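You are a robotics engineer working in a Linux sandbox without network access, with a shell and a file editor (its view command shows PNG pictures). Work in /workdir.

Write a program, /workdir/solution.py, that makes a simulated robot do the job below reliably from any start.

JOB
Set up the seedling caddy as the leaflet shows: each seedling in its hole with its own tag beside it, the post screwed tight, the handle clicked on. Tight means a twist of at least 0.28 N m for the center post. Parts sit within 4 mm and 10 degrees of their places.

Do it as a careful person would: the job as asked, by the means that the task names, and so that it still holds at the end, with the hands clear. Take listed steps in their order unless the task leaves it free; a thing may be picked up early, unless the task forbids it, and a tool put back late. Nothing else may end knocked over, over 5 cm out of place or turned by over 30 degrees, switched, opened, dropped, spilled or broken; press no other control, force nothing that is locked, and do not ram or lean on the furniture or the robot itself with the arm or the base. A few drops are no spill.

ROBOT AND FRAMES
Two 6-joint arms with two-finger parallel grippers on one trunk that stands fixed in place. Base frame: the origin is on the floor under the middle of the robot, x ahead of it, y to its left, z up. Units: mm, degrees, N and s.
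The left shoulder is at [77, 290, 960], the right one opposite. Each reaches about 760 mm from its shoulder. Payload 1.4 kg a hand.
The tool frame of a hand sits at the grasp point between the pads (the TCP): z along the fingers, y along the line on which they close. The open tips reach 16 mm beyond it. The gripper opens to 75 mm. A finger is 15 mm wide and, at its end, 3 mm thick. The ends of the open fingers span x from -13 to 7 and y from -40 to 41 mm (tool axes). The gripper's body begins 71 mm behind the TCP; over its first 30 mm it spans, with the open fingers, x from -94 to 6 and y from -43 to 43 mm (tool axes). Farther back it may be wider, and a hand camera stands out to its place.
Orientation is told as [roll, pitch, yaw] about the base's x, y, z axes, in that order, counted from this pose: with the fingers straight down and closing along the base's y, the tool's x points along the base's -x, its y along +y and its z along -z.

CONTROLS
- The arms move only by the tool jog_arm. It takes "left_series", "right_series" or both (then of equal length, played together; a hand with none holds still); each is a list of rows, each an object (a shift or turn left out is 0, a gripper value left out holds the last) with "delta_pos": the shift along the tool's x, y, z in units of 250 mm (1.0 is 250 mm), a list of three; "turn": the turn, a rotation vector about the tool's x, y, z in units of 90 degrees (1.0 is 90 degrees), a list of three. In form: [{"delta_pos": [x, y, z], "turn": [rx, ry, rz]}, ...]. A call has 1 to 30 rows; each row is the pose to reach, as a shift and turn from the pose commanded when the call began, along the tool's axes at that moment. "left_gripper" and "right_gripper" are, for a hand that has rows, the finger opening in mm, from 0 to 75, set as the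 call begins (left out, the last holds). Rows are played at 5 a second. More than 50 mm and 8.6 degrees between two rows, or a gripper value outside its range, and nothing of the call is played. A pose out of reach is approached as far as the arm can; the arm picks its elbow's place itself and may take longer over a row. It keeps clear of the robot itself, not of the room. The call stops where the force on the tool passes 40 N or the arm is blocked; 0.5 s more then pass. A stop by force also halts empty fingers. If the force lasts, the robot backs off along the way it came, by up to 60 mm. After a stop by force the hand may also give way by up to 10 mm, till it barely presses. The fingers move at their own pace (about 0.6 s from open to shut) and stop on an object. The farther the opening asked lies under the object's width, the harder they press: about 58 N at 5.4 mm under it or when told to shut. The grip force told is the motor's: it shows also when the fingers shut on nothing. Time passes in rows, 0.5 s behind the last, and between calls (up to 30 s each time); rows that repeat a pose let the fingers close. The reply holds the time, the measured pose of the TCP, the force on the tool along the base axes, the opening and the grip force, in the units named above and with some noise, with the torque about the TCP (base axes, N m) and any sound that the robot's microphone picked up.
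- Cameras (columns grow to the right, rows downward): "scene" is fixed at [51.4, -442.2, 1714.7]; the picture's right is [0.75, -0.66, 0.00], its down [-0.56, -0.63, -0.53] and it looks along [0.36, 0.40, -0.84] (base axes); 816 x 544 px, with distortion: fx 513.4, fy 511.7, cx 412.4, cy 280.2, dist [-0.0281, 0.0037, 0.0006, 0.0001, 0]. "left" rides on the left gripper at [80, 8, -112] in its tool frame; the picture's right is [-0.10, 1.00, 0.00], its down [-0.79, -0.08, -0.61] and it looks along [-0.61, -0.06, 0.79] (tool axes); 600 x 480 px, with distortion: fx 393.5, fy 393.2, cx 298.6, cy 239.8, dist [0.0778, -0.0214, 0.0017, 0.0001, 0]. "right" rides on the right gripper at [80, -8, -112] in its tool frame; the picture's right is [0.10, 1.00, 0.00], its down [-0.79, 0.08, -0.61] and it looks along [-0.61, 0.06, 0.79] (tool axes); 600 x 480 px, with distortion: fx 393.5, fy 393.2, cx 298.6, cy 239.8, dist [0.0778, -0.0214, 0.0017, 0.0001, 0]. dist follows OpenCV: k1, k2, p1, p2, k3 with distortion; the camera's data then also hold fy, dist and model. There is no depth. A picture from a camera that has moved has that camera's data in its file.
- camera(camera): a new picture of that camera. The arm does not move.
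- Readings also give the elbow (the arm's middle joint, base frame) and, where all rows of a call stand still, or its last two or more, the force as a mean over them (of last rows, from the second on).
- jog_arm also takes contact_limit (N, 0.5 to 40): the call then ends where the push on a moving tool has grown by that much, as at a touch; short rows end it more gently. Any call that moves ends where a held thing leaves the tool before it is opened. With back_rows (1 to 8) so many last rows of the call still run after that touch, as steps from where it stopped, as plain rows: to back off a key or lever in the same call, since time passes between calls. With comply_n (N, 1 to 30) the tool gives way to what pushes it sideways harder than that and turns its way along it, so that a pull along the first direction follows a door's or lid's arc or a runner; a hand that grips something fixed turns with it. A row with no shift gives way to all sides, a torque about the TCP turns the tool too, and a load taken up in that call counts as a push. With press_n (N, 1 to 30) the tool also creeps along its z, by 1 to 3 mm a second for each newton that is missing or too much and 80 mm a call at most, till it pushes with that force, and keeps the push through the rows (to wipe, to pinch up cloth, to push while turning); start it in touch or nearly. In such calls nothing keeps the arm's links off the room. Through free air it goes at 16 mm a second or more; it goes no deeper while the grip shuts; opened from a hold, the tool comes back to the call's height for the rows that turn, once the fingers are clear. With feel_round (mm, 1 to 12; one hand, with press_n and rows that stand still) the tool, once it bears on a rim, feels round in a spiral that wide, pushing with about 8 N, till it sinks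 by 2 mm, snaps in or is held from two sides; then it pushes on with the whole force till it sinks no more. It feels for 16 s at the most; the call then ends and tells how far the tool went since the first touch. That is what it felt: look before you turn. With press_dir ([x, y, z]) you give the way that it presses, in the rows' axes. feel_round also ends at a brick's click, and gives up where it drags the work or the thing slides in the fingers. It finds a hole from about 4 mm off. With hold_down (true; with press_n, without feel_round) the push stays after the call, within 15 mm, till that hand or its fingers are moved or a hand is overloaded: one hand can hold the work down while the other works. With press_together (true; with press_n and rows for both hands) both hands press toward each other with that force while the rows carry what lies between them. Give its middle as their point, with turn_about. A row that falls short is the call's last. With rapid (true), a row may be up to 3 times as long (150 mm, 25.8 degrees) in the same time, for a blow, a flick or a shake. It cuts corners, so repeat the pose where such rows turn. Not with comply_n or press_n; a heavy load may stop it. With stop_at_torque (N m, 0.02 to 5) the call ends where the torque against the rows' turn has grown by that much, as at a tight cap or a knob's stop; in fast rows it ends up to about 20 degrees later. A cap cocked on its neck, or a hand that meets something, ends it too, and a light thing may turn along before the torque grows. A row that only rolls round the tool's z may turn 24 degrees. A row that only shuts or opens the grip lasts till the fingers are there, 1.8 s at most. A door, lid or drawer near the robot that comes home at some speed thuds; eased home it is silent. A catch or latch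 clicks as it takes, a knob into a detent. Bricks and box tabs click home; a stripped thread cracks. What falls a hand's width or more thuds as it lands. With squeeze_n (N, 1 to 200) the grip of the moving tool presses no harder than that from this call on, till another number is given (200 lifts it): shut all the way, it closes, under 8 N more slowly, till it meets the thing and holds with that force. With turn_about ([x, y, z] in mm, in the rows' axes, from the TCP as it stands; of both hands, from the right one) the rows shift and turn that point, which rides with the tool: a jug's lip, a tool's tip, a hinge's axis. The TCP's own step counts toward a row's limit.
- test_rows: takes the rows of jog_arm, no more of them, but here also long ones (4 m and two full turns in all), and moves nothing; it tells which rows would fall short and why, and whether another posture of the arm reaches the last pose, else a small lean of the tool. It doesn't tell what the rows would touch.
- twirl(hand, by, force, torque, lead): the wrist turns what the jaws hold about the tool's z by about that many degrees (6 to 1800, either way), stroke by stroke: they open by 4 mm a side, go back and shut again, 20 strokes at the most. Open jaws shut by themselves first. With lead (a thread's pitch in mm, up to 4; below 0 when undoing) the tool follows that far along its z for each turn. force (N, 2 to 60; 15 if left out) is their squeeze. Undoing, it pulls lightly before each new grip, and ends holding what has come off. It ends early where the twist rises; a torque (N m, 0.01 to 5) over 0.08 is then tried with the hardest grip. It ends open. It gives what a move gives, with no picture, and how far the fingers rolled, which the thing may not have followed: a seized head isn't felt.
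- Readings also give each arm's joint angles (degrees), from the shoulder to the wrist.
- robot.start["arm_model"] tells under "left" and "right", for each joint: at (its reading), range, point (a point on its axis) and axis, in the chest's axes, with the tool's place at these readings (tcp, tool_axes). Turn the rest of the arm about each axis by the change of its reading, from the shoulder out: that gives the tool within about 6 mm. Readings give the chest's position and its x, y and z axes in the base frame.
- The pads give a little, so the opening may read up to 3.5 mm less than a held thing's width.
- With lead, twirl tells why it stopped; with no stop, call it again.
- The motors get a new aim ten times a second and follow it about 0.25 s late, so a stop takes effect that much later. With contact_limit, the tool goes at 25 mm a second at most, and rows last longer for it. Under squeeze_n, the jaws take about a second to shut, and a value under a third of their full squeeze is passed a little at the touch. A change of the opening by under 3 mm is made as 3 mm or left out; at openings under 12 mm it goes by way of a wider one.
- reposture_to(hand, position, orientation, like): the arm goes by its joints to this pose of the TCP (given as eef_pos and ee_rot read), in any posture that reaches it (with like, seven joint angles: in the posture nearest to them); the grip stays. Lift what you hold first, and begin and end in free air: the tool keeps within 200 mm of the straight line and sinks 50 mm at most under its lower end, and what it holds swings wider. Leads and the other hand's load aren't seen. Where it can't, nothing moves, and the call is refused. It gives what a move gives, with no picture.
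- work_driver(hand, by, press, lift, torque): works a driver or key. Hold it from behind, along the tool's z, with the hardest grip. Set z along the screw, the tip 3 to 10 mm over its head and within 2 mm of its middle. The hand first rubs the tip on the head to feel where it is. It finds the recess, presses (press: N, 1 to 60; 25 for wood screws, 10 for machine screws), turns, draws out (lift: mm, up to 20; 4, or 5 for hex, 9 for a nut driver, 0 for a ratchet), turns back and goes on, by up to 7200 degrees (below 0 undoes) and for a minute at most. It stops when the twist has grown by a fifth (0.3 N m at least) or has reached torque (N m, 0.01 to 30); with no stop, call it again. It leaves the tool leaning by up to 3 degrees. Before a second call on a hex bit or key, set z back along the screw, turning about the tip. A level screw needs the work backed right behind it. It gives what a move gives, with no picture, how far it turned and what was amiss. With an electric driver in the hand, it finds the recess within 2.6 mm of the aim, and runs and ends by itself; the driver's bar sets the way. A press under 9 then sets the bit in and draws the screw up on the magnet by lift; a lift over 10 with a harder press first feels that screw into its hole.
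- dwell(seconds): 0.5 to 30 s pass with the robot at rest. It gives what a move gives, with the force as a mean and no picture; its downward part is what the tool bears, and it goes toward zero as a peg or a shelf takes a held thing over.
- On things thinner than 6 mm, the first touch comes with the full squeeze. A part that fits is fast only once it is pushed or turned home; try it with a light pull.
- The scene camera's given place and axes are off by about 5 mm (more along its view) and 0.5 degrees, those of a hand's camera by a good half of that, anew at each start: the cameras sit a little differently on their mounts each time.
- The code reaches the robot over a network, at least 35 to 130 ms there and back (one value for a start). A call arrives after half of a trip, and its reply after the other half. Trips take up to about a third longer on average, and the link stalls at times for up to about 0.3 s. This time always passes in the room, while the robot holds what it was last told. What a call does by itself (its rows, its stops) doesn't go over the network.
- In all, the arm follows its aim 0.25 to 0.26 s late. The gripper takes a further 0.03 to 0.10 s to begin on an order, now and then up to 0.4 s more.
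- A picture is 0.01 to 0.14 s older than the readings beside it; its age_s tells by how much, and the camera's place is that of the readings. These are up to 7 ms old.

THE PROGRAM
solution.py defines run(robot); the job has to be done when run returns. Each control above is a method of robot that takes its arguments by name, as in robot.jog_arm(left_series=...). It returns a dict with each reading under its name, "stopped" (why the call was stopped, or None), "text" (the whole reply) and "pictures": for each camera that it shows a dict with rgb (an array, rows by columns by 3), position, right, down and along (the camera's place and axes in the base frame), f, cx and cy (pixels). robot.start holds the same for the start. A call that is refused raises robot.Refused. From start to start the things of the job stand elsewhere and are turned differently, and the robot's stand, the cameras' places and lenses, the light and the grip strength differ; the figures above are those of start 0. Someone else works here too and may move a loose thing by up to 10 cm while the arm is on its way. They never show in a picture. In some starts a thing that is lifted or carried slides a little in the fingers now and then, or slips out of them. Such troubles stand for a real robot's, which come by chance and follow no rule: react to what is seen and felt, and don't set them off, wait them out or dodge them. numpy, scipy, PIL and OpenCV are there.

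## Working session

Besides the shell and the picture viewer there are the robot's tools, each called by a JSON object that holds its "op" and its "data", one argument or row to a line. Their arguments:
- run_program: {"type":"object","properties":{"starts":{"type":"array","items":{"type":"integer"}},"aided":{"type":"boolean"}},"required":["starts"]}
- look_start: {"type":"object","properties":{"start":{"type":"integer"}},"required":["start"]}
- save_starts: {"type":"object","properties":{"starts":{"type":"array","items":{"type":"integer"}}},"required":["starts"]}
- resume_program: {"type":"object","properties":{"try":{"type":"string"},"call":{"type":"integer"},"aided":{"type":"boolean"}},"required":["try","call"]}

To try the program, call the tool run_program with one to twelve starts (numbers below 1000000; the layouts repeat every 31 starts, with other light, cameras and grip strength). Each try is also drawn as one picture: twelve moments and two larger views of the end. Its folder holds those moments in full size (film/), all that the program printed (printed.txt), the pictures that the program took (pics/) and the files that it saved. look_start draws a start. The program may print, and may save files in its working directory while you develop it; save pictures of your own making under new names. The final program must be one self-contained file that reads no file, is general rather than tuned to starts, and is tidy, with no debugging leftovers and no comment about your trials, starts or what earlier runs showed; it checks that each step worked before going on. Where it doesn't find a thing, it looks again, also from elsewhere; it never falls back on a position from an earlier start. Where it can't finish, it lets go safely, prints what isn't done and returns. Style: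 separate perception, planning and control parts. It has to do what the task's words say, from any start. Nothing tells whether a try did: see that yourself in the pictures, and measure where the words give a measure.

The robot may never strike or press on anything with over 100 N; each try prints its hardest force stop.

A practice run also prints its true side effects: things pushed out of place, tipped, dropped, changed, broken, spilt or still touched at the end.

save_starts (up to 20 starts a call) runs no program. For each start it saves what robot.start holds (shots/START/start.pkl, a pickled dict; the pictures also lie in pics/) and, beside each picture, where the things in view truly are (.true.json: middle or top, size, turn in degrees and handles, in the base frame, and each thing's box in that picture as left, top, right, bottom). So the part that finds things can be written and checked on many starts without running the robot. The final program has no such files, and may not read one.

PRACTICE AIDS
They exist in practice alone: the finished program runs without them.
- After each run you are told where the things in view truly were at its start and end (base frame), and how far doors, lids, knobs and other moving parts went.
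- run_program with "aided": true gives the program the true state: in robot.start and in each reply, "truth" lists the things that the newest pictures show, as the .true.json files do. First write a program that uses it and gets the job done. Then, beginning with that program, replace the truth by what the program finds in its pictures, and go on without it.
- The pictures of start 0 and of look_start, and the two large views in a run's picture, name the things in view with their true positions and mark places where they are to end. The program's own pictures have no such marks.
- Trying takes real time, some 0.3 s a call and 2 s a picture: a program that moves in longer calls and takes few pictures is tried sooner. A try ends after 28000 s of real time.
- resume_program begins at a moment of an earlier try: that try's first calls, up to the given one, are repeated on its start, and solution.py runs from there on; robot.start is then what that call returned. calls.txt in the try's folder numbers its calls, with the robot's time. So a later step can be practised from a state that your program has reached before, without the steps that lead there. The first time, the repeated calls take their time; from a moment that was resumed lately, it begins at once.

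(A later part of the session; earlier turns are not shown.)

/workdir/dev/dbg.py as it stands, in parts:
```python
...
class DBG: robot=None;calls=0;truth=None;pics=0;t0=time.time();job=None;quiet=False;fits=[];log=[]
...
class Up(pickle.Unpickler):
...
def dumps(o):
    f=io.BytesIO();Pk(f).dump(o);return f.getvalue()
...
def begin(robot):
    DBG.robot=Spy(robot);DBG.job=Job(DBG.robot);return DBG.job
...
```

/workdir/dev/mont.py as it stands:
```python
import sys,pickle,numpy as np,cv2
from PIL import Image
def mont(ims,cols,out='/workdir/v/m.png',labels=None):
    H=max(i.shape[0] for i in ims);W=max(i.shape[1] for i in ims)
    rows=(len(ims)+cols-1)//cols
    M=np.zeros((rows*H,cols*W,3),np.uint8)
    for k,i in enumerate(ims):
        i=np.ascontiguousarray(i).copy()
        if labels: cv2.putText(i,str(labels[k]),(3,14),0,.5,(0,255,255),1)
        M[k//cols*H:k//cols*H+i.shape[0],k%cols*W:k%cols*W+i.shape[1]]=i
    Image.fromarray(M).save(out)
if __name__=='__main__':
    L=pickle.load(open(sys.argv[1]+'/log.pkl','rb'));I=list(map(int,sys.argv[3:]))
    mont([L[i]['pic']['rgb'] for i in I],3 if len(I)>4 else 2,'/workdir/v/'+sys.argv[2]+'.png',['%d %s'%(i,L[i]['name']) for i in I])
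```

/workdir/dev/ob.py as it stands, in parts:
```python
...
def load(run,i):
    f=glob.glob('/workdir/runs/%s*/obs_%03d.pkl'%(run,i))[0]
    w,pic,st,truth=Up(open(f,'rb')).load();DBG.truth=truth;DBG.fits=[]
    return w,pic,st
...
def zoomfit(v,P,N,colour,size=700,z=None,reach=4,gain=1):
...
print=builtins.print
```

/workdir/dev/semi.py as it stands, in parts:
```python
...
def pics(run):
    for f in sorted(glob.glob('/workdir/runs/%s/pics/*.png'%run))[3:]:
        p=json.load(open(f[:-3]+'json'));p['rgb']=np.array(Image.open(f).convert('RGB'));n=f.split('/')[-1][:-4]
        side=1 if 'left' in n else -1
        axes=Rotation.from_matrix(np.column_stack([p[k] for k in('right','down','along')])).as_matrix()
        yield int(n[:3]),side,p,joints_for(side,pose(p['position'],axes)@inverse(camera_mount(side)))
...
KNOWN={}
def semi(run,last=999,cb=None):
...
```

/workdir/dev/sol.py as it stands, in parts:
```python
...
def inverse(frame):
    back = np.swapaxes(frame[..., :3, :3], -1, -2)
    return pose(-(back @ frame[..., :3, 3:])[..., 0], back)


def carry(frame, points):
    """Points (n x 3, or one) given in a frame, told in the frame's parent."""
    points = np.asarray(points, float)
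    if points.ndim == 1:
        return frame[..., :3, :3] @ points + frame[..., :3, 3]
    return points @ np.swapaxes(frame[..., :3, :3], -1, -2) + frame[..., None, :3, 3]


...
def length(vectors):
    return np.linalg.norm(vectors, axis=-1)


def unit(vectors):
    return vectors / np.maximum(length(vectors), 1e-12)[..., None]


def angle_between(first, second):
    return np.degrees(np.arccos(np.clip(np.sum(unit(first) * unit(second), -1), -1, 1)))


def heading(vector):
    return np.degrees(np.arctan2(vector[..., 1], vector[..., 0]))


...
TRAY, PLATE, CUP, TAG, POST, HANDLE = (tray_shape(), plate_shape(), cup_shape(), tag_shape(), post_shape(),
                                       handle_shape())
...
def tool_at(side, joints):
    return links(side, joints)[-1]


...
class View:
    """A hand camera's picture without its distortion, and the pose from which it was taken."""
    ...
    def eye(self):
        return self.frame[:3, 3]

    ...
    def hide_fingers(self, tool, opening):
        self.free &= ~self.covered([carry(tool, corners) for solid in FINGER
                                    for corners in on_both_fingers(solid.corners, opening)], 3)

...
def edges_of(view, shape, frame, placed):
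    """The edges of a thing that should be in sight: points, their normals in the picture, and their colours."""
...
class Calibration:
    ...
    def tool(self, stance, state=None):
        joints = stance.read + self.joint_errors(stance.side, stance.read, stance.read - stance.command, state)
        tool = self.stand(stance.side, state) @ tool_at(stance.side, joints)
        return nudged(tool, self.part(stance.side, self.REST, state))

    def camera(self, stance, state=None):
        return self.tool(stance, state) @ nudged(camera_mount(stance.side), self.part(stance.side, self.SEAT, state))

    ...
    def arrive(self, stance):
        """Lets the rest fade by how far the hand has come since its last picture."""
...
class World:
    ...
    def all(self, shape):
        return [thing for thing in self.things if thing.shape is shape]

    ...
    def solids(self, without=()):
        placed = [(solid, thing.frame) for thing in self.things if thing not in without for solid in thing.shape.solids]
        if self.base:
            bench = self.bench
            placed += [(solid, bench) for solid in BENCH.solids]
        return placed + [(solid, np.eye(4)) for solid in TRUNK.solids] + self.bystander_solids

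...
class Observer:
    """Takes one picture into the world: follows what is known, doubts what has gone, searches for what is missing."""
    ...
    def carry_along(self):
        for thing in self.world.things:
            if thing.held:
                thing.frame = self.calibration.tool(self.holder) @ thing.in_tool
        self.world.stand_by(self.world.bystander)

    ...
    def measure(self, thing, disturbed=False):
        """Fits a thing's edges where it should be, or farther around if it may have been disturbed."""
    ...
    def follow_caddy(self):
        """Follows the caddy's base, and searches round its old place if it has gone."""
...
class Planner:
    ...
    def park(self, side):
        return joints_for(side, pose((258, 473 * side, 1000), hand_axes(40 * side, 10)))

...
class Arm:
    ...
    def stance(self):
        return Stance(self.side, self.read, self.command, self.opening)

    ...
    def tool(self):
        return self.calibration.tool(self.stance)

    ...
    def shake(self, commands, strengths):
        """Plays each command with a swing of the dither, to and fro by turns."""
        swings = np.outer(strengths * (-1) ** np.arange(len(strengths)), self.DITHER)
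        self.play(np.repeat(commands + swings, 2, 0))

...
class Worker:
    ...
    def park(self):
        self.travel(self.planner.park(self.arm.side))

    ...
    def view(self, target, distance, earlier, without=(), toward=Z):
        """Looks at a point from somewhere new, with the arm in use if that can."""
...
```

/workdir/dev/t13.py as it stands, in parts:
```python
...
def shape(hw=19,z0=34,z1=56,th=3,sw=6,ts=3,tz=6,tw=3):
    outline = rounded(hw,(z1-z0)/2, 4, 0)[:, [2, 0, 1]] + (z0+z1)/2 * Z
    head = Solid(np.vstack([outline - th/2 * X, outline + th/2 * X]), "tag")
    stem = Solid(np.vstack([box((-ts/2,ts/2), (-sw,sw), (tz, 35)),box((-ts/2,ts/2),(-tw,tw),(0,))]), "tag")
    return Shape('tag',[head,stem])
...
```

View /workdir/v/m.png

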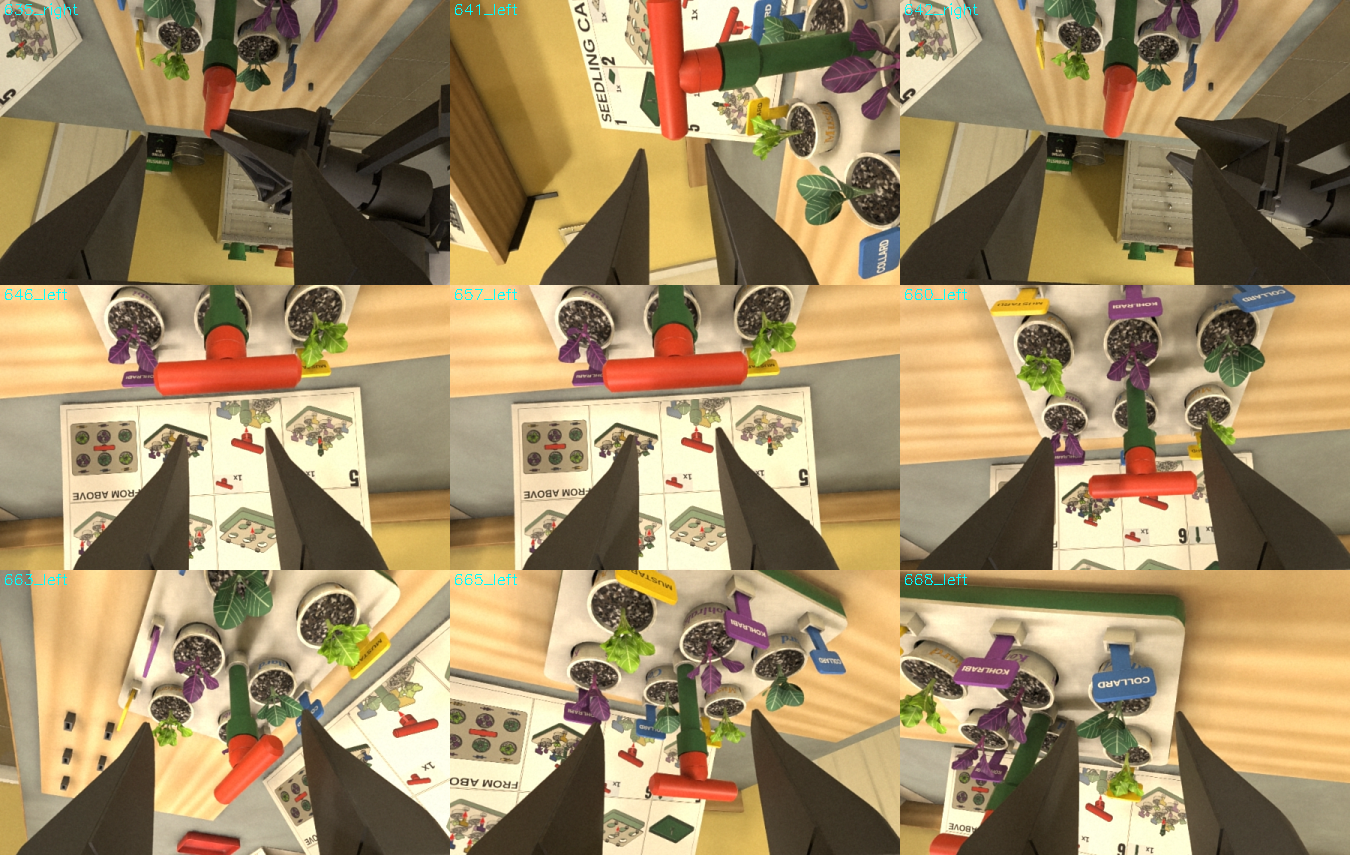

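```bash
cd /workdir/dev; cat semi.py t61.py; cat t54.py; cat ../runs/040_start193/printed.txt; cat ob.py; cat build.sh res.sh lg.sh ed.py
```

```text
"""Perception-only replay of a clean run.  semi.py RUN [LASTPIC]"""
from ob import *
import json
from PIL import Image
def pics(run):
    for f in sorted(glob.glob('/workdir/runs/%s/pics/*.png'%run))[3:]:
        p=json.load(open(f[:-3]+'json'));p['rgb']=np.array(Image.open(f).convert('RGB'));n=f.split('/')[-1][:-4]
        side=1 if 'left' in n else -1
        axes=Rotation.from_matrix(np.column_stack([p[k] for k in('right','down','along')])).as_matrix()
        yield int(n[:3]),side,p,joints_for(side,pose(p['position'],axes)@inverse(camera_mount(side)))
OPEN={75:None,62.4:None,40.2:None,48.5:CUP,44.2:CUP,23.1:PLATE}
KNOWN={}
def semi(run,last=999,cb=None):
    w=World();held=None
    for n,side,p,q in pics(run):
        if n>last: break
        v=View(p);best=(-1,75)
        for o in [k for k in OPEN if k!=44.2]:
            st=Stance(side,q,q,o);v.frame=w.calibration.camera(st)
            f=fit_edges(v,lambda tool:finger_edges(v,tool,o),*w.calibration.expect(v,st,functools.partial(w.calibration.tool,st)),None,6 if w.finger_fits[side] else 30)
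            best=max(best,(f.agreed,o))
        o=best[1] if w.finger_fits[side]>=3 else 75;o=KNOWN.get(n,o);st=Stance(side,q,q,o);tool=w.calibration.tool(st)
        if OPEN[o] and not held:
            held=min(w.all(OPEN[o]),key=lambda t:length(t.middle-tool[:3,3]))
            held.in_tool=held.taken=held.gripped=held.sighted=inverse(shifted(tool,-(LIFT-5)*Z))@held.frame
        elif held and not OPEN[o]:
            f=held.frame;on=w.over_caddy(held.middle)
            z=(780 if on else 761) if held.shape is PLATE else (754 if on else 750)
            w.put(held,pose((*f[:2,3],z),rot(Z,heading(f[:3,0]))),spread_of((4,4,1.5),(2,2,3)));rel=held;held=None;w.touch_caddy(.6)
        DBG.fits=[];ob=Observer(w,View(p),st);ob.observe()
        pl=w.one(PLATE)
        if pl and not w.covered and not pl.held and not pl.doubted and w.over_caddy(pl.middle): w.cover()
        print(n,'LR'[side<0],o,'base',w.caddy[:3,3],'%.1f'%heading(w.caddy[:3,0]),' '.join('%s:%d/%d'%(t.shape.name[:2],f.agreed,f.seen) for t,f in DBG.fits if f.seen>12 and (t.held or t.is_landmark or f.quality<.7)),
              ('HELD %s tilt %.1f'%((inverse(w.caddy)@held.frame)[:3,3],held.tilt)+' DOUBT'*held.doubted) if held else '')
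        if cb: cb(n,w,ob)
    return w
if __name__=='__main__':
    w=semi(sys.argv[1],int(sys.argv[2]))
    for s in (1,-1): print(w.calibration.state[30*(s<0):][:24])
from semi import *
import semi as S
for n in (198,200,222,225,242,246,262,264,282,285,320,322,345,347,350,356,359,363,366,381,383,386,391,394,399,416,418,421,425,427,431,435,438,454,457,465,467): KNOWN[n]=44.2
for n in (180,189,212,215,233,236,252,255,275,277,293,298,314,333,336,370,372,405,407,442,445): KNOWN[n]=62.4
def cb(n,w,ob):
    if n>160: cv2.imwrite('/tmp/s_%d.png'%n,overlay(w,ob.view)[:760,:,::-1])
w=semi('040_start193',470,cb)
for s in (1,-1): print(w.calibration.state[30*(s<0):][:24])
from ob import *
import builtins,collections
C=Up(open('/tmp/heldcache.pkl','rb')).load();R=collections.defaultdict(list)
for run,k,w,st,pic,fr,board,T in C:
    v=View(pic);v.frame=fr;o=Observer(w,v,st);v.hide_fingers(o.calibration.tool(st),st.opening);t=[t for t in w.things if t.held][0]
    f=o.measure(t)
    if f.seen<20: continue
    oo=np.array([board[0]+20,board[1],750]);m=carry(inverse(w.bench)@f.frame,t.shape.centre);c=[x for x in T if t.shape.name in x['name']]
    e=min((m-(x['centre']-oo) for x in c),key=length) if c else np.full(3,np.nan)
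    R[t.shape.name,'aside' if w.bystander else 'own'].append((f.quality,*e))
for k,r in sorted(R.items()):
    r=np.array(r);ok=length(r[:,1:])<6
    builtins.print(k,len(r),'q pct',np.percentile(r[ok,0],[0,5,20,50]),'err mean',r[ok,1:].mean(0),'sd',r[ok,1:].std(0))
Trouble: the plate does not go down into its place
Trouble: the plate does not go down into its place
Trouble: the mustard seedling is not where it was
Trouble: the left arm stopped: stopped in row 7 (left hand): the held thing left the tool; the commanded pose is now the measured one
Trouble: the mustard seedling does not go down into its place
Trouble: the mustard seedling does not go down into its place
Trouble: the mustard seedling does not go down into its place
Trouble: the mustard seedling does not go down into its place
Trouble: the mustard seedling does not go down into its place
Trouble: the mustard seedling does not go down into its place
Trouble: the mustard seedling does not go down into its place
Trouble: the mustard seedling does not go down into its place
Trouble: there is no way to bring the mustard seedling to its place
Trouble: there is no way to bring the mustard seedling to its place
Not done: set a mustard seedling; set a mustard tag; set a collard tag; set a kohlrabi tag; set a collard tag; set a kohlrabi tag; set a mustard tag; check the seedlings and tags; screw the post tight; put the caddy where it stood; click the handle on; check the caddy
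import glob,sys
exec(open('/workdir/dev/sol.py').read()+open('/workdir/dev/dbg.py').read().replace('Observer.observe=observe',''))
from mont import mont
def load(run,i):
    f=glob.glob('/workdir/runs/%s*/obs_%03d.pkl'%(run,i))[0]
    w,pic,st,truth=Up(open(f,'rb')).load();DBG.truth=truth;DBG.fits=[]
    return w,pic,st
def replay(run,i):
    w,pic,st=load(run,i);v=View(pic);o=Observer(w,v,st);o.observe();return w,v,o
def base_img(v):
    im=np.clip(v.rgb,0,255).astype(np.uint8).copy();im[~v.free]//=2;im[~v.free,2]+=40;return im
def zoomfit(v,P,N,colour,size=700,z=None,reach=4,gain=1):
    u=v.pixels(P);lo=np.maximum(u.min(0)-12,0).astype(int);hi=np.minimum(u.max(0)+12,v.size).astype(int)
    z=z or min(8,size/max(hi-lo))
    im=cv2.resize(np.clip(v.rgb*gain,0,255).astype(np.uint8)[lo[1]:hi[1],lo[0]:hi[0]],None,fx=z,fy=z,interpolation=cv2.INTER_CUBIC)
    o,f=nearest_edges(v,u,N,np.full(len(u),float(reach)),colour)
    for a,n,oo,ff in zip(u,N,o,f):
        c=tuple(np.round((a-lo+.5)*z-.5).astype(int).tolist())
        cv2.circle(im,c,2,(0,255,255) if ff and abs(oo)<1.2 else (255,0,255) if ff else (255,0,0),-1)
        if ff: cv2.line(im,c,tuple(np.round((a+n*oo-lo+.5)*z-.5).astype(int).tolist()),(255,255,255),1)
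    return im
def zoom(w,v,t,**k): return zoomfit(v,*edges_of(v,t.shape,t.frame,w.solids([t])),**k)
print=builtins.print
#!/bin/sh
# build.sh [extra files...]  -> /workdir/solution.py ; always refreshes dev/sol.py
cd /workdir/dev
cat src/*.py > sol.py
cat sol.py "$@" > ../solution.py
#!/bin/sh
# res.sh RUN MARK exp.py
cd /workdir/dev
python3 - "$1" "$2" <<'P' > /tmp/blob.py
import sys,glob,zlib,base64
f=glob.glob('/workdir/runs/%s*/mark_%s.pkl'%(sys.argv[1],sys.argv[2]))[0]
print('BLOB=%r'%base64.b64encode(zlib.compress(open(f,'rb').read())).decode())
P
shift; shift
./build.sh dbg.py /tmp/blob.py "$@"
grep -h MARK /workdir/runs/*/printed.txt | tail -0
#!/bin/sh
# lg.sh RUN_START FIRSTSTEP [LASTSTEP] [pics]
f=$(ls /workdir/runs/$1*/log.txt 2>/dev/null || ls /workdir/runs/$1*/printed.txt)
awk -v a=$2 -v b=${3:-$2} '/^STEP/{p=($2>=a&&$2<=b)} p' $f | grep -v "^MARK" | { if [ -z "$4" ]; then grep -v "^ pic"; else cat; fi; } | sed 's/  */ /g' | uniq -c | sed 's/^ *1 //' | cut -c1-170
def sub(f,a,b):
    import glob
    f=glob.glob('/workdir/dev/src/%s*'%f)[0]
    s=open(f).read();assert s.count(a)==1,(f,a,s.count(a));open(f,'w').write(s.replace(a,b))
def between(f,a,b,new):
    import glob
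    f=glob.glob('/workdir/dev/src/%s*'%f)[0]
    s=open(f).read();assert s.count(a)==1,(f,a,s.count(a));i=s.index(a);j=s.index(b,i+1) if b else len(s);open(f,'w').write(s[:i]+new+s[j:])
```

```bash
cd /workdir/dev; ls -la /tmp/heldcache.pkl; grep -l heldcache *.py; nproc; ls -d ../runs/03[5-9]* ../runs/04[1-4]* | wc -l; cat t53.py 2>/dev/null | head -30; grep -h "width" ../runs/039_*/log.txt | awk '$2>42 && $2<52{printf "%.0f\n",$2}' | sort | uniq -c
```

```text
-rw-r--r-- 1 agent agent 297117230 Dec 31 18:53 /tmp/heldcache.pkl
t53.py
t54.py
2
32
from ob import *
import builtins,collections
# cache observers for held pictures
C=[]
for d in sorted(glob.glob('/workdir/runs/037_*')):
    run=d.split('/')[-1];n=len(glob.glob(d+'/obs_*'));board=None;cnt=collections.Counter()
    for k in range(1,n+1):
        w,pic,st=load(run,k);T=DBG.truth or []
        b=[x for x in T if 'board' in x['name']]
        if b: board=np.array(b[0]['centre'],float)
        h=[t for t in w.things if t.held]
        if not h or not h[0].shape.needs_spotter: continue
        t=h[0];key=(t.shape.name,w.bystander is None,tuple(t.gripped[:3,3].round(3)))
        cnt[key]+=1
        if cnt[key]>(2 if key[1] else 1): continue
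        t.taken=t.gripped
        v=View(pic);o=Observer(w,v,st)
        w.pictures+=1;o.calibration.arrive(st);v.frame=o.calibration.camera(st);o.carry_along();v.hide_fingers(o.calibration.tool(st),st.opening);o.follow_caddy()
        v.shares={}
        C.append((run,k,w,st,pic,v.frame,board,T))
open('/tmp/heldcache.pkl','wb').write(dumps(C));builtins.print(len(C))
      3 42
      3 43
     50 44
     13 45
      2 46
```

```bash
cd /workdir/dev; cat > t62.py <<'E'
from ob import *
import builtins,collections,ob
C=[]
for d in sorted(glob.glob('/workdir/runs/039_*')+glob.glob('/workdir/runs/041_*')+glob.glob('/workdir/runs/038_*')):
    run=d.split('/')[-1];n=len(glob.glob(d+'/obs_*'));board=None;cnt=0
    for k in range(1,min(n,75)+1):
        try: w,pic,st=load(run,k)
        except Exception as e: print(run,e);break
        T=DBG.truth or []
        b=[x for x in T if 'board' in x['name']]
        if b: board=np.array(b[0]['centre'],float)
        h=[t for t in w.things if t.held]
        if not h or h[0].shape is not CUP: continue
        cnt+=1
        if cnt>14: break
        v=View(pic);o=Observer(w,v,st)
        w.pictures+=1;o.calibration.arrive(st);v.frame=o.calibration.camera(st);o.carry_along();v.hide_fingers(o.calibration.tool(st),st.opening);o.follow_caddy()
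        C.append((run,k,w,st,pic,v.frame,board,T))
open('/tmp/cupcache.pkl','wb').write(dumps(C));builtins.print(len(C))
E
time python3 t62.py
cat > t63.py <<'E'
from ob import *
import ob,builtins,collections
C=Up(open('/tmp/cupcache.pkl','rb')).load();R=collections.defaultdict(list)
for run,k,w,st,pic,fr,board,T in C:
    v=View(pic);v.frame=fr;o=Observer(w,v,st);v.hide_fingers(o.calibration.tool(st),st.opening);t=[t for t in w.things if t.held][0]
    row=[st.opening]
    for g in (0.8,2.2,3.5,5):
        ob.PAD_GIVE=g
        f=o.measure(t)
        oo=np.array([board[0]+20,board[1],750]);m=carry(inverse(w.bench)@f.frame,44*Z);c=[x for x in T if t.shape.name in x['name']]
        e=min((m-(x['centre']-oo) for x in c),key=length) if c else np.full(3,np.nan)
        row+=[f.quality,length(e)]
    R[run,st.side].append(row)
for k,r in sorted(R.items()): builtins.print(k,len(r),np.nanmedian(r,0))
E
time python3 t63.py
```

```text
170
('039_start156', -1) 14 [44.3   0.78  1.88  0.8   2.07  0.65  2.68  0.57  2.16]
('039_start157', -1) 14 [43.85  0.81  2.23  0.84  2.1   0.68  1.72  0.61  2.21]
('039_start159', -1) 13 [43.8   0.66  1.56  0.76  1.51  0.66  1.86  0.57  1.3 ]
('039_start162', -1) 12 [43.65  0.7   2.11  0.77  2.02  0.69  2.02  0.61  1.93]
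('039_start162', 1) 2 [44.1   0.69  3.44  0.85  3.35  0.7   2.58  0.53  2.42]
('039_start164', -1) 12 [44.6   0.75  2.15  0.79  2.05  0.71  2.09  0.64  2.11]
('039_start165', -1) 11 [43.9   0.74  1.54  0.82  1.66  0.81  1.91  0.58  2.06]
('039_start165', 1) 2 [44.2   0.81  0.99  0.85  1.25  0.83  1.94  0.66  1.66]
('039_start167', -1) 14 [44.2   0.73  1.84  0.84  2.34  0.73  2.54  0.65  2.66]
('039_start169', -1) 4 [43.9   0.72  1.93  0.8   1.96  0.75  2.32  0.57  2.17]
('039_start169', 1) 8 [44.55  0.72  2.12  0.79  1.84  0.71  1.75  0.61  1.14]
('039_start172', -1) 12 [43.8   0.7   2.35  0.81  2.15  0.66  2.31  0.61  2.08]
('039_start179', -1) 14 [44.45  0.75  3.32  0.78  2.94  0.64  3.16  0.61  3.65]
('039_start183', -1) 12 [44.    0.78  1.68  0.81  2.43  0.75  2.53  0.62  2.1 ]
('041_start193', -1) 12 [44.4   0.64  1.25  0.71  1.23  0.65  1.58  0.59  1.39]
('041_start193', 1) 2 [44.3   0.88  2.16  0.87  2.6   0.74  2.91  0.75  3.34]
('041_start215', -1) 4 [44.1   0.84  2.16  0.81  3.07  0.69  3.33  0.63  2.27]
('041_start215', 1) 8 [44.1   0.74  2.    0.83  2.05  0.73  2.23  0.64  2.09]
real	0m15.666s
user	0m11.910s
sys	0m1.529s

real	0m26.672s
user	0m27.578s
sys	0m0.968s
```

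```bash
cd /workdir/dev; cat > t64.py <<'E'
from ob import *
import ob,builtins,collections
C=Up(open('/tmp/cupcache.pkl','rb')).load();ims=[];L=[]
ob.PAD_GIVE=2.0
_fs=ob.fit_shape
def fs(view,shape,placed,expected,spread,start=None,squash=np.eye(4)):
    DBG.sq=squash;return _fs(view,shape,placed,expected,spread,start,squash)
ob.fit_shape=fs
sel=[c for c in C if c[0]=='041_start193'][:14:3]+C[5:160:38]
for run,k,w,st,pic,fr,board,T in sel[:9]:
    v=View(pic);v.frame=fr;o=Observer(w,v,st);v.hide_fingers(o.calibration.tool(st),st.opening);t=[t for t in w.things if t.held][0]
    f=o.measure(t)
    ims.append(zoomfit(v,*edges_of(v,CUP,f.frame@DBG.sq,w.solids([t])),size=450));L.append('%s %d %d/%d'%(run[-3:],k,f.agreed,f.seen))
mont(ims,3,labels=L)
E
python3 t64.py
```

```text
(no output)
```

View /workdir/v/m.png

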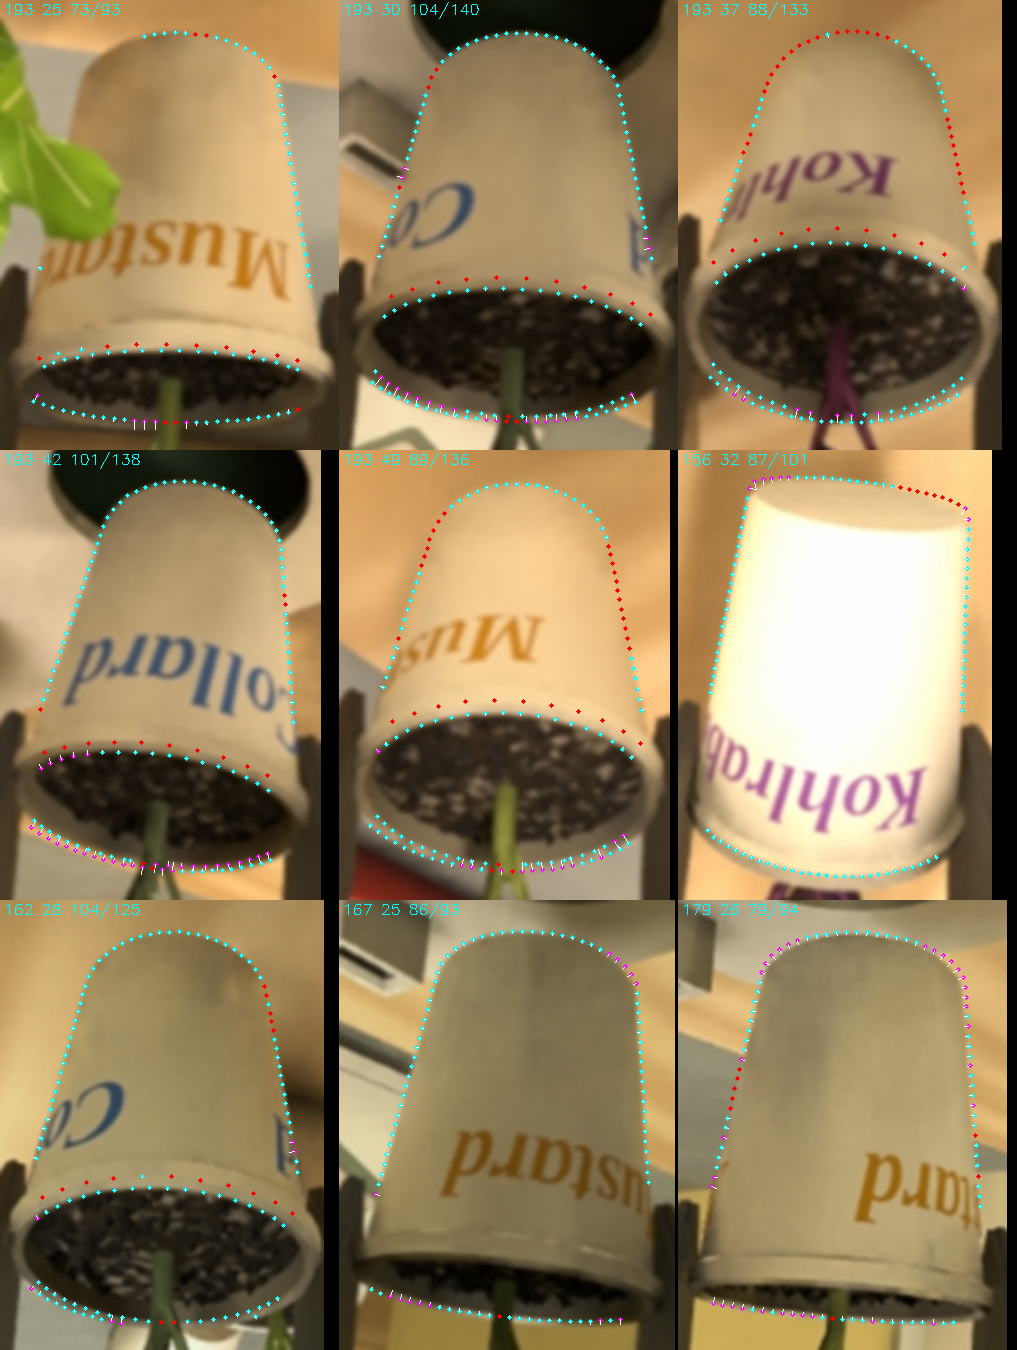

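```bash
cd /workdir/dev; cat > t65.py <<'E'
# held cups of 040_start193 (semi replay): perturbed priors -> do false wide fits appear?
from semi import *
import semi as S,ob,copy
for n in (198,200,222,225,242,246,262,264,282,285,320,322,345,347,350,356,359,363,366,381,383,386,391,394,399,416,418,421,425,427,431,435,438,454,457,465,467): KNOWN[n]=44.2
for n in (180,189,212,215,233,236,252,255,275,277,293,298,314,333,336,370,372,405,407,442,445): KNOWN[n]=62.4
C=[]
PIC={n:p for n,s,p,q in pics('040_start193') if n in KNOWN}
def cb(n,w,o):
    if KNOWN.get(n)==44.2: C.append(dumps(('193c',n,w,o.stance,PIC[n],o.view.frame,None,[])))
w=semi('040_start193',470,cb)
pickle.dump(C,open('/tmp/c193.pkl','wb'))
E
python3 t65.py | tail -42 | cut -c1-150
```

```text
277 R 62.4 base [513.67 -18.71 750.18] -0.3 pl:17/19 
282 R 44.2 base [513.67 -18.71 750.18] -0.3 se:85/146 se:86/146 HELD [ 149.48 -189.28   29.83] tilt 0.3
285 R 44.2 base [513.53 -18.64 750.16] -0.3 pl:95/110 po:16/32 po:17/32 se:99/146 se:92/146 se:22/152 se:35/154 HELD [-48.73  84.16  51.36] tilt 4.6
293 R 62.4 base [513.86 -18.45 750.17] -0.5 pl:108/124 po:17/37 po:22/37 se:30/121 se:33/124 
298 L 62.4 base [513.54 -18.37 750.15] -0.6 pl:128/133 se:24/157 se:28/153 
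310 L 75 base [513.56 -18.09 750.13] -0.5 pl:159/190 se:10/55 se:13/54 
314 L 62.4 base [513.4  -18.35 750.15] -0.6 pl:196/213 po:26/40 
320 L 44.2 base [513.54 -18.26 750.15] -0.6 pl:97/111 se:80/110 se:83/111 HELD [-29.58 169.97  35.82] tilt 1.6
322 L 44.2 base [513.72 -18.09 750.13] -0.5 pl:158/165 se:48/113 se:68/121 HELD [-48.28   1.08  49.81] tilt 1.0 DOUBT
333 L 62.4 base [512.97 -18.85 750.16] -0.6 pl:146/157 
336 R 62.4 base [512.97 -18.85 750.16] -0.6  
345 R 44.2 base [512.97 -18.85 750.16] -0.6 se:59/135 se:73/143 HELD [  97.26 -346.05   29.39] tilt 0.5 DOUBT
347 R 44.2 base [512.97 -18.85 750.16] -0.6 se:45/137 se:50/124 HELD [  30.09 -303.05    6.63] tilt 1.4 DOUBT
350 R 44.2 base [512.97 -18.85 750.16] -0.6 se:43/106 se:53/120 HELD [  32.61 -304.45  -10.24] tilt 1.7 DOUBT
356 R 44.2 base [513.31 -18.74 750.15] -0.6 pl:96/111 se:47/132 se:57/150 HELD [  22.51 -298.63    6.66] tilt 0.5 DOUBT
359 R 44.2 base [513.29 -18.71 750.15] -0.6 pl:38/42 se:35/110 se:60/115 HELD [  29.53 -303.57  -10.37] tilt 1.2 DOUBT
363 R 44.2 base [513.28 -18.93 750.13] -0.5 pl:41/55 se:43/139 se:45/121 HELD [  26.71 -176.92    1.56] tilt 0.6 DOUBT
366 R 44.2 base [513.18 -18.75 750.13] -0.5 pl:43/49 se:35/107 se:42/98 HELD [  33.5  -179.01  -10.95] tilt 2.0 DOUBT
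370 R 62.4 base [512.99 -17.3  750.14] -0.5 pl:75/85 ta:11/20 ta:11/20 
372 R 62.4 base [513.45 -17.51 750.13] -0.5 pl:175/190 
381 R 44.2 base [513.14 -17.26 750.17] -0.5 pl:117/119 se:48/113 se:61/110 HELD [  33.44 -183.03   29.1 ] tilt 0.2 DOUBT
383 R 44.2 base [513.28 -17.33 750.18] -0.5 pl:60/62 se:77/129 se:78/129 HELD [  21.92 -183.83    5.31] tilt 2.5 DOUBT
386 R 44.2 base [513.28 -17.33 750.18] -0.5 pl:9/48 se:75/102 se:77/102 HELD [  22.8  -184.54   -7.95] tilt 5.9
391 R 44.2 base [513.28 -17.33 750.18] -0.5 pl:13/18 se:65/119 se:72/112 HELD [  26.95 -181.35    6.99] tilt 5.3
394 R 44.2 base [513.32 -17.37 750.16] -0.5 pl:13/14 se:66/100 se:61/100 HELD [  24.74 -182.99   -8.32] tilt 6.1
399 R 44.2 base [513.37 -17.85 750.18] -0.5 pl:30/32 se:40/130 se:62/126 HELD [  22.38 -180.51    0.98] tilt 5.9 DOUBT
405 R 62.4 base [513.25 -16.61 750.18] -0.4 pl:27/27 
407 R 62.4 base [513.25 -16.61 750.18] -0.4 pl:0/14 
416 R 44.2 base [513.32 -16.68 750.18] -0.4 pl:19/19 se:70/102 se:72/102 HELD [  18.54 -181.21   32.07] tilt 0.7
418 R 44.2 base [513.24 -16.59 750.17] -0.4 pl:20/20 se:72/102 se:74/102 HELD [  21.96 -183.08   10.81] tilt 1.0
421 R 44.2 base [513.33 -16.66 750.18] -0.4 pl:22/22 se:52/90 se:54/91 HELD [  21.34 -183.79   -7.25] tilt 0.9
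425 R 44.2 base [513.33 -16.66 750.18] -0.4 se:48/115 se:60/114 HELD [  29.02 -300.46   14.71] tilt 3.4 DOUBT
427 R 44.2 base [513.33 -16.66 750.18] -0.4 se:52/114 se:60/117 HELD [  28.76 -300.7    14.33] tilt 3.4 DOUBT
431 R 44.2 base [513.33 -16.66 750.18] -0.4 se:43/94 se:59/95 HELD [  26.33 -303.38   -9.52] tilt 5.9
435 R 44.2 base [513.33 -16.66 750.18] -0.4 se:53/115 se:63/116 ta:39/68 HELD [  22.65 -305.88    8.62] tilt 6.0
438 R 44.2 base [513.33 -16.66 750.18] -0.4 se:55/93 se:56/97 HELD [  22.85 -307.01  -11.3 ] tilt 6.1
442 R 62.4 base [513.33 -16.66 750.18] -0.4 ta:2/13 
445 R 62.4 base [513.33 -16.66 750.18] -0.4  
454 R 44.2 base [513.33 -16.66 750.18] -0.4 se:69/111 se:73/109 HELD [  21.97 -310.39   32.73] tilt 0.6
457 R 44.2 base [512.29 -16.73 750.19] -0.2 pl:81/101 se:85/110 se:86/109 HELD [-45.28 -88.76  36.66] tilt 0.8
465 R 44.2 base [512.29 -16.73 750.19] -0.2 pl:19/89 se:16/84 se:32/91 HELD [-42.03 -71.33   2.36] tilt 1.8 DOUBT
467 R 44.2 base [515.4  -21.12 750.  ] 0.2 pl:21/96 pl:72/92 se:21/51 se:16/81 se:37/96 HELD [-44.93 -67.02   3.26] tilt 1.8 DOUBT
```

```bash
cd /workdir/dev; cat > t66.py <<'E'
from semi import *
import semi as S,ob,copy
for n in (198,200,222,225,242,246,262,264,282,285,320,322,345,347,350,356,359,363,366,381,383,386,391,394,399,416,418,421,425,427,431,435,438,454,457,465,467): KNOWN[n]=44.2
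for n in (180,189,212,215,233,236,252,255,275,277,293,298,314,333,336,370,372,405,407,442,445): KNOWN[n]=62.4
S.print=lambda *a:None
last={}
def cb(n,w,o):
    tool=w.calibration.tool(o.stance)
    if n in (180,189,215,236,255,277,298,314,336,372,407,445):
        c=min(w.all(CUP),key=lambda t:length(t.middle-tool[:3,3]));g=carry(c.frame,44*Z)-6*tool[:3,2];last['g']=g
        res=[tool[:3,3]-g-50*unit(k*Z-(1-k)*tool[:3,2]) for k in (0,.5,1)]
        print(n,'LR'[o.stance.side<0],'approach',min(res,key=length),'tilt %.1f az %.1f'%(angle_between(tool[:3,2],-Z),heading(tool[:3,2])),'roll %.1f'%np.degrees(np.arcsin(tool[2,1])),tool[:3,3])
    if n in (198,222,242,262,282,320,345,381,416,454): print(n,'    lift',tool[:3,3]-last['g']-35*Z,'roll %.1f'%np.degrees(np.arcsin(tool[2,1])))
w=semi('040_start193',470,cb)
E
python3 t66.py; sed -n '255,300p' ../runs/040_start193/calls.txt | tr '\n' ';'; ls ../runs/040_start193/pics/*.png | xargs -n1 basename | sed -n '50,66p' | tr '\n' ' '
```

```text
180 R approach [-0.27  2.67  1.64] tilt 39.8 az 9.7 roll 1.1 [ 649.25 -336.92  837.38]
189 R approach [-3.36  4.33 -2.02] tilt 49.5 az 38.5 roll 0.6 [ 660.89 -344.85  840.71]
198     lift [-4.07  4.42 -5.72] roll 0.7
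215 R approach [ 1.4  -0.21 -0.19] tilt 29.1 az 75.0 roll -0.5 [ 552.04 -316.38  842.64]
222     lift [-2.11  0.5  -3.33] roll 0.2
236 R approach [4.05 4.75 5.73] tilt 40.1 az -45.9 roll 27.6 [ 611.5  -499.32  820.65]
242     lift [-2.2   3.52 -5.78] roll 24.6
255 R approach [0.4  3.32 2.43] tilt 19.5 az 79.6 roll -0.6 [ 553.44 -221.26  849.54]
262     lift [-2.07  0.29 -3.22] roll 0.3
277 R approach [0.12 1.79 1.14] tilt 34.9 az 12.0 roll -0.5 [ 631.06 -213.57  841.05]
282     lift [-1.74  1.51 -5.3 ] roll -0.2
298 L approach [-2.41 -2.78  3.11] tilt 10.3 az -27.5 roll 0.1 [479.39 153.14 833.62]
314 L approach [1.93 1.11 5.2 ] tilt 19.9 az -100.0 roll 0.8 [492.18 168.22 852.  ]
320     lift [-1.66 -0.23  0.87] roll -0.3
336 R approach [-2.08 -5.83 -5.55] tilt 23.6 az 14.0 roll -1.0 [ 582.3  -376.9   839.47]
345     lift [-3.   -3.19 -5.7 ] roll -0.2
372 R approach [-3.32 -3.56 -7.8 ] tilt 8.8 az 60.3 roll 0.0 [ 536.91 -211.28  841.56]
381     lift [-2.85 -4.8  -7.33] roll 0.5
407 R approach [-1.29 -3.12 -8.22] tilt 0.8 az -101.8 roll -0.2 [ 532.93 -201.35  842.71]
416     lift [-3.58 -3.45 -9.13] roll -1.3
445 R approach [-0.87  0.47 -2.58] tilt 5.8 az -32.5 roll -0.2 [ 533.79 -325.63  848.09]
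454     lift [-1.24 -1.56 -6.91] roll -0.9
255 535.7 s jog_arm;256 538.6 s jog_arm;257 541.2 s jog_arm;258 542.4 s jog_arm;259 545.1 s jog_arm;260 545.9 s jog_arm;261 547.7 s jog_arm;262 550.2 s jog_arm;263 552.2 s jog_arm;264 554.0 s jog_arm;265 554.0 s camera;266 556.6 s jog_arm;267 561.5 s jog_arm;268 561.5 s camera;269 564.4 s jog_arm;270 567.4 s jog_arm;271 569.8 s jog_arm;272 570.9 s jog_arm;273 572.9 s jog_arm;274 572.9 s camera;275 579.0 s jog_arm;276 579.0 s camera;277 581.2 s jog_arm;278 584.2 s jog_arm;279 587.1 s jog_arm;280 588.9 s jog_arm;281 590.7 s jog_arm;282 592.9 s jog_arm;283 594.0 s jog_arm;284 595.8 s jog_arm;285 598.3 s jog_arm;286 598.4 s camera;287 605.3 s jog_arm;288 609.4 s jog_arm;289 609.5 s camera;290 612.0 s jog_arm;291 614.9 s jog_arm;292 617.9 s jog_arm;293 620.9 s jog_arm;294 623.4 s jog_arm;295 624.6 s jog_arm;296 626.9 s jog_arm;297 626.9 s camera;298 636.4 s jog_arm;299 636.4 s camera;300 638.6 s jog_arm;236_right.png 242_right.png 246_right.png 252_right.png 255_right.png 262_right.png 264_right.png 275_right.png 277_right.png 282_right.png 285_right.png 293_right.png 298_left.png 310_left.png 314_left.png 320_left.png 322_left.png 
```

```bash
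cd /workdir/runs; for r in 042 043 044; do echo "== $r"; tail -25 ${r}_start193/solution.py | cut -c1-200; cat ${r}_start193/printed.txt | cut -c1-200 | head -30; cat ${r}_start193/calls.txt | head -3;  done; sed -n '226,254p' 040_start193/calls.txt | tr '\n' ';'
```

```text
== 042
wrap(Worker,'lower',lambda s,r:print('     down',s.offset(),s.arm.reading('contact_force')))
wrap(Fitter,'stroke',lambda s,r,*a:(print('     stroke',r),tell(s.world.one(POST))))
_fol=Arm.follow
def _follow(s,legs,extra=0.0,**k):
    _fol(s,legs,extra,**k)
    if np.ndim(extra): print('     twist',s.reading('torque'),s.reading('contact_force'),s.opening)
Arm.follow=_follow
def run(robot):
    import builtins
    j=begin(robot)
    for side in (1,-1):
        j.arm=j.arms[side];j.park()
    L,R=j.arms[1],j.arms[-1];p=j.planner.park(-1)
    def probe(tag):
        d=[]
        for k in range(2):
            for dq in ((5,8,-6,5,5,5),(0,0,0,0,0,0)):
                R.travel(np.array([R.read,p+dq]));d.append((tool_at(-1,R.read)-tool_at(-1,p+dq))[:3,3])
        builtins.print(tag,np.array(d).round(1).tolist(),'read-cmd now',(tool_at(-1,R.read)-tool_at(-1,R.command))[:3,3])
    probe('before');probe('before')
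    for k in range(3):
        q=L.command+np.outer(np.arange(1,8),(0,0,0,0,0,5*(-1)**k))
        L.play(q,stop_at_torque=0.02);builtins.print(L.reply['stopped'])
        probe('after %d'%k)
    R.reset_command();probe('reset')
before [[0.5, 0.4, -0.2], [0.6, -1.1, 3.2], [0.5, 0.2, 0.1], [0.6, -0.6, 2.5]] read-cmd now [-0.16  0.29 -0.92]
before [[0.5, 1.0, 0.3], [0.6, -1.7, 2.8], [1.2, 0.5, 0.1], [0.8, -0.6, 2.9]] read-cmd now [ 0.04  0.29 -0.52]
None
after 0 [[0.8, 0.8, 0.8], [0.4, -1.1, 3.5], [0.8, 0.2, -0.2], [0.9, -1.0, 3.3]] read-cmd now [ 0.14 -0.11 -0.12]
None
after 1 [[0.7, 1.1, 0.3], [0.8, -0.6, 3.0], [0.2, 0.4, 0.4], [1.1, -0.0, 3.5]] read-cmd now [0.34 0.89 0.08]
None
after 2 [[1.1, 0.5, 0.4], [1.5, -1.0, 3.8], [1.1, 1.2, 0.1], [0.4, -0.5, 3.3]] read-cmd now [-0.36  0.39 -0.12]
reset [[0.4, 0.3, 0.1], [1.3, -0.8, 3.2], [-0.2, 0.8, -0.3], [0.6, -1.2, 3.1]] read-cmd now [-0.16 -0.31 -0.32]
1 0.8 s reposture_to
2 5.2 s jog_arm
3 6.0 s reposture_to
== 043
        if not j.persist(step): print('FAILED',name);break
        if i==0:
            for t in w.things[1:]: tell(t)
        mark('s%d'%(i+1))
    any(j.persist(functools.partial(j.clear_hands,way)) for way in (j.lay_aside,j.hand_back))
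    if DBG.truth:
        for t in w.things[1:]: tell(t)
    print('END t=%.0f real %.0f'%(DBG.clock,time.time()-DBG.t0))
wrap(Worker,'drag',lambda s,r,t,shift,rise:(print('   dragged',shift),tell(s.world.base)))
wrap(Worker,'peck',lambda s,r,aim:(print('     peck',aim[:2],s.offset()[:2],'%.1f'%s.sunk(),s.arm.reading('contact_force')),s.spotter_out and tell(s.held,'spotted')))
wrap(Worker,'lower',lambda s,r:print('     down',s.offset(),s.arm.reading('contact_force')))
wrap(Fitter,'stroke',lambda s,r,*a:(print('     stroke',r),tell(s.world.one(POST))))
_fol=Arm.follow
def _follow(s,legs,extra=0.0,**k):
    _fol(s,legs,extra,**k)
    if np.ndim(extra): print('     twist',s.reading('torque'),s.reading('contact_force'),s.opening)
Arm.follow=_follow
def run(robot):
    import builtins
    j=begin(robot);R=j.arms[-1];p=j.planner.park(-1);q0=R.read
    builtins.print('read-park',q0-p,(tool_at(-1,q0)-tool_at(-1,p))[:3,3])
    d=[]
    for k in range(3):
        R.shake(q0,np.linspace(2.2,0.3,12));d.append(R.read-p)
        builtins.print('settled-park',R.read-p,(tool_at(-1,R.read)-tool_at(-1,p))[:3,3])
read-park [ 0.24 -0.47  0.25  0.02  0.39  0.53] [-0.8  1.2  0.9]
settled-park [ 0.06 -0.46  0.35  0.    0.28  0.46] [-1.4  1.   0.4]
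settled-park [ 0.1  -0.22  0.14  0.17  0.35  0.3 ] [-1.3  0.7  0.3]
settled-park [ 0.17 -0.48  0.23  0.24  0.38  0.46] [-1.7  1.5  1. ]
1 0.8 s reposture_to
2 5.2 s jog_arm
3 6.0 s reposture_to
== 044
        if not j.persist(step): print('FAILED',name);break
        if i==0:
            for t in w.things[1:]: tell(t)
        mark('s%d'%(i+1))
    any(j.persist(functools.partial(j.clear_hands,way)) for way in (j.lay_aside,j.hand_back))
    if DBG.truth:
        for t in w.things[1:]: tell(t)
    print('END t=%.0f real %.0f'%(DBG.clock,time.time()-DBG.t0))
wrap(Worker,'drag',lambda s,r,t,shift,rise:(print('   dragged',shift),tell(s.world.base)))
wrap(Worker,'peck',lambda s,r,aim:(print('     peck',aim[:2],s.offset()[:2],'%.1f'%s.sunk(),s.arm.reading('contact_force')),s.spotter_out and tell(s.held,'spotted')))
wrap(Worker,'lower',lambda s,r:print('     down',s.offset(),s.arm.reading('contact_force')))
wrap(Fitter,'stroke',lambda s,r,*a:(print('     stroke',r),tell(s.world.one(POST))))
_fol=Arm.follow
def _follow(s,legs,extra=0.0,**k):
    _fol(s,legs,extra,**k)
    if np.ndim(extra): print('     twist',s.reading('torque'),s.reading('contact_force'),s.opening)
Arm.follow=_follow
def run(robot):
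    import builtins
    j=begin(robot);R=j.arms[-1];p=j.planner.park(-1);q0=R.read
    builtins.print('read-park',q0-p,(tool_at(-1,q0)-tool_at(-1,p))[:3,3])
    d=[]
    for k in range(3):
        R.shake(q0,np.linspace(2.2,0.3,12));d.append(R.read-p)
        builtins.print('settled-park',R.read-p,(tool_at(-1,R.read)-tool_at(-1,p))[:3,3])
read-park [ 0.27 -0.44  0.2   0.04  0.4   0.56] [-0.6  1.2  1. ]
settled-park [ 0.03 -0.29  0.21  0.17  0.16  0.32] [-1.4  1.1  0.3]
settled-park [ 0.15 -0.21  0.11  0.19  0.28  0.45] [-0.9  1.1  0.4]
settled-park [ 0.09 -0.3   0.22  0.07  0.18  0.48] [-0.9  1.1  0.3]
1 0.8 s reposture_to
2 5.2 s jog_arm
3 6.0 s reposture_to
226 473.8 s jog_arm;227 475.6 s jog_arm;228 477.8 s jog_arm;229 478.7 s jog_arm;230 480.5 s jog_arm;231 483.1 s jog_arm;232 483.1 s camera;233 487.1 s jog_arm;234 487.2 s camera;235 489.9 s jog_arm;236 492.5 s jog_arm;237 493.6 s jog_arm;238 495.6 s jog_arm;239 495.7 s camera;240 501.4 s jog_arm;241 501.4 s camera;242 503.9 s jog_arm;243 505.7 s jog_arm;244 507.2 s jog_arm;245 509.4 s jog_arm;246 510.4 s jog_arm;247 512.1 s jog_arm;248 514.7 s jog_arm;249 514.8 s camera;250 523.7 s jog_arm;251 528.1 s jog_arm;252 529.9 s jog_arm;253 529.9 s camera;254 532.7 s jog_arm;
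```

```bash
cd /workdir/dev; tail -12 ../runs/040_start193/calls.txt; grep -c . ../runs/043_start193/calls.txt ../runs/044_start193/calls.txt; grep -n reposture ../runs/040_start193/calls.txt; cat > /tmp/x1.py <<'E'
def run(robot):
    import builtins
    j=begin(robot)
    for s in (-1,1):
        R=j.arms[s];p=j.planner.park(s);q0=R.read
        builtins.print(s,'read-park',q0-p,(tool_at(s,q0)-tool_at(s,p))[:3,3])
        for k in range(2):
            R.shake(q0,np.linspace(2.2,0.3,12))
            builtins.print('settled-park',R.read-p,(tool_at(s,R.read)-tool_at(s,p))[:3,3])
E
./build.sh dbg.py /tmp/x1.py
```

```text
443 950.1 s jog_arm
444 952.3 s jog_arm
445 952.4 s camera
446 957.0 s jog_arm
447 957.1 s camera
448 963.6 s jog_arm
449 963.6 s camera
450 970.9 s jog_arm
451 972.5 s jog_arm
452 973.7 s jog_arm
453 976.2 s jog_arm
454 985.8 s jog_arm
../runs/043_start193/calls.txt:262
../runs/044_start193/calls.txt:268
1:1 0.8 s reposture_to
3:3 6.0 s reposture_to
```

```bash
cd /workdir/runs; paste <(grep camera 040_start193/calls.txt | cut -d' ' -f1,2) <(ls 040_start193/pics/*.png | xargs -n1 basename | tail -n +4) | sed -n '55,100p' | tr '\n' ';'; echo; tail -5 043_start193/calls.txt; tail -5 044_start193/calls.txt; cat 040_start193/pics/336_right.json
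```

```text
234 487.2	277_right.png;239 495.7	282_right.png;241 501.4	285_right.png;249 514.8	293_right.png;253 529.9	298_left.png;265 554.0	310_left.png;268 561.5	314_left.png;274 572.9	320_left.png;276 579.0	322_left.png;286 598.4	333_left.png;289 609.5	336_right.png;297 626.9	345_right.png;299 636.4	347_right.png;302 640.8	350_right.png;307 656.8	356_right.png;310 661.1	359_right.png;314 671.1	363_right.png;317 675.5	366_right.png;321 682.4	370_right.png;323 688.3	372_right.png;331 705.8	381_right.png;333 712.1	383_right.png;336 717.2	386_right.png;340 727.6	391_right.png;343 732.3	394_right.png;348 747.5	399_right.png;354 758.0	405_right.png;356 760.8	407_right.png;364 778.2	416_right.png;366 782.2	418_right.png;369 786.6	421_right.png;373 799.0	425_right.png;375 802.2	427_right.png;378 806.6	431_right.png;382 816.0	435_right.png;385 820.4	438_right.png;389 826.8	442_right.png;392 835.5	445_right.png;400 852.9	454_right.png;403 861.7	457_right.png;411 878.3	465_right.png;413 881.6	467_right.png;418 896.0	473_right.png;426 912.6	481_right.png;430 922.9	485_right.png;438 939.3	493_right.png;
258 542.4 s jog_arm
259 545.1 s jog_arm
260 550.5 s jog_arm
261 555.9 s jog_arm
262 561.3 s jog_arm
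264 554.0 s jog_arm
265 554.0 s camera
266 559.4 s jog_arm
267 564.8 s jog_arm
268 570.2 s jog_arm
{"position": [467.5, -414.5, 911.0], "right": [-0.3426, 0.9365, -0.0743], "down": [0.4451, 0.2315, 0.8651], "along": [0.8273, 0.2634, -0.4962], "f": 393.5, "cx": 298.6, "cy": 239.8, "fy": 393.2, "dist": [0.0778, -0.0214, 0.0017, 0.0001, 0], "model": "radial", "age_s": 0.036}
```

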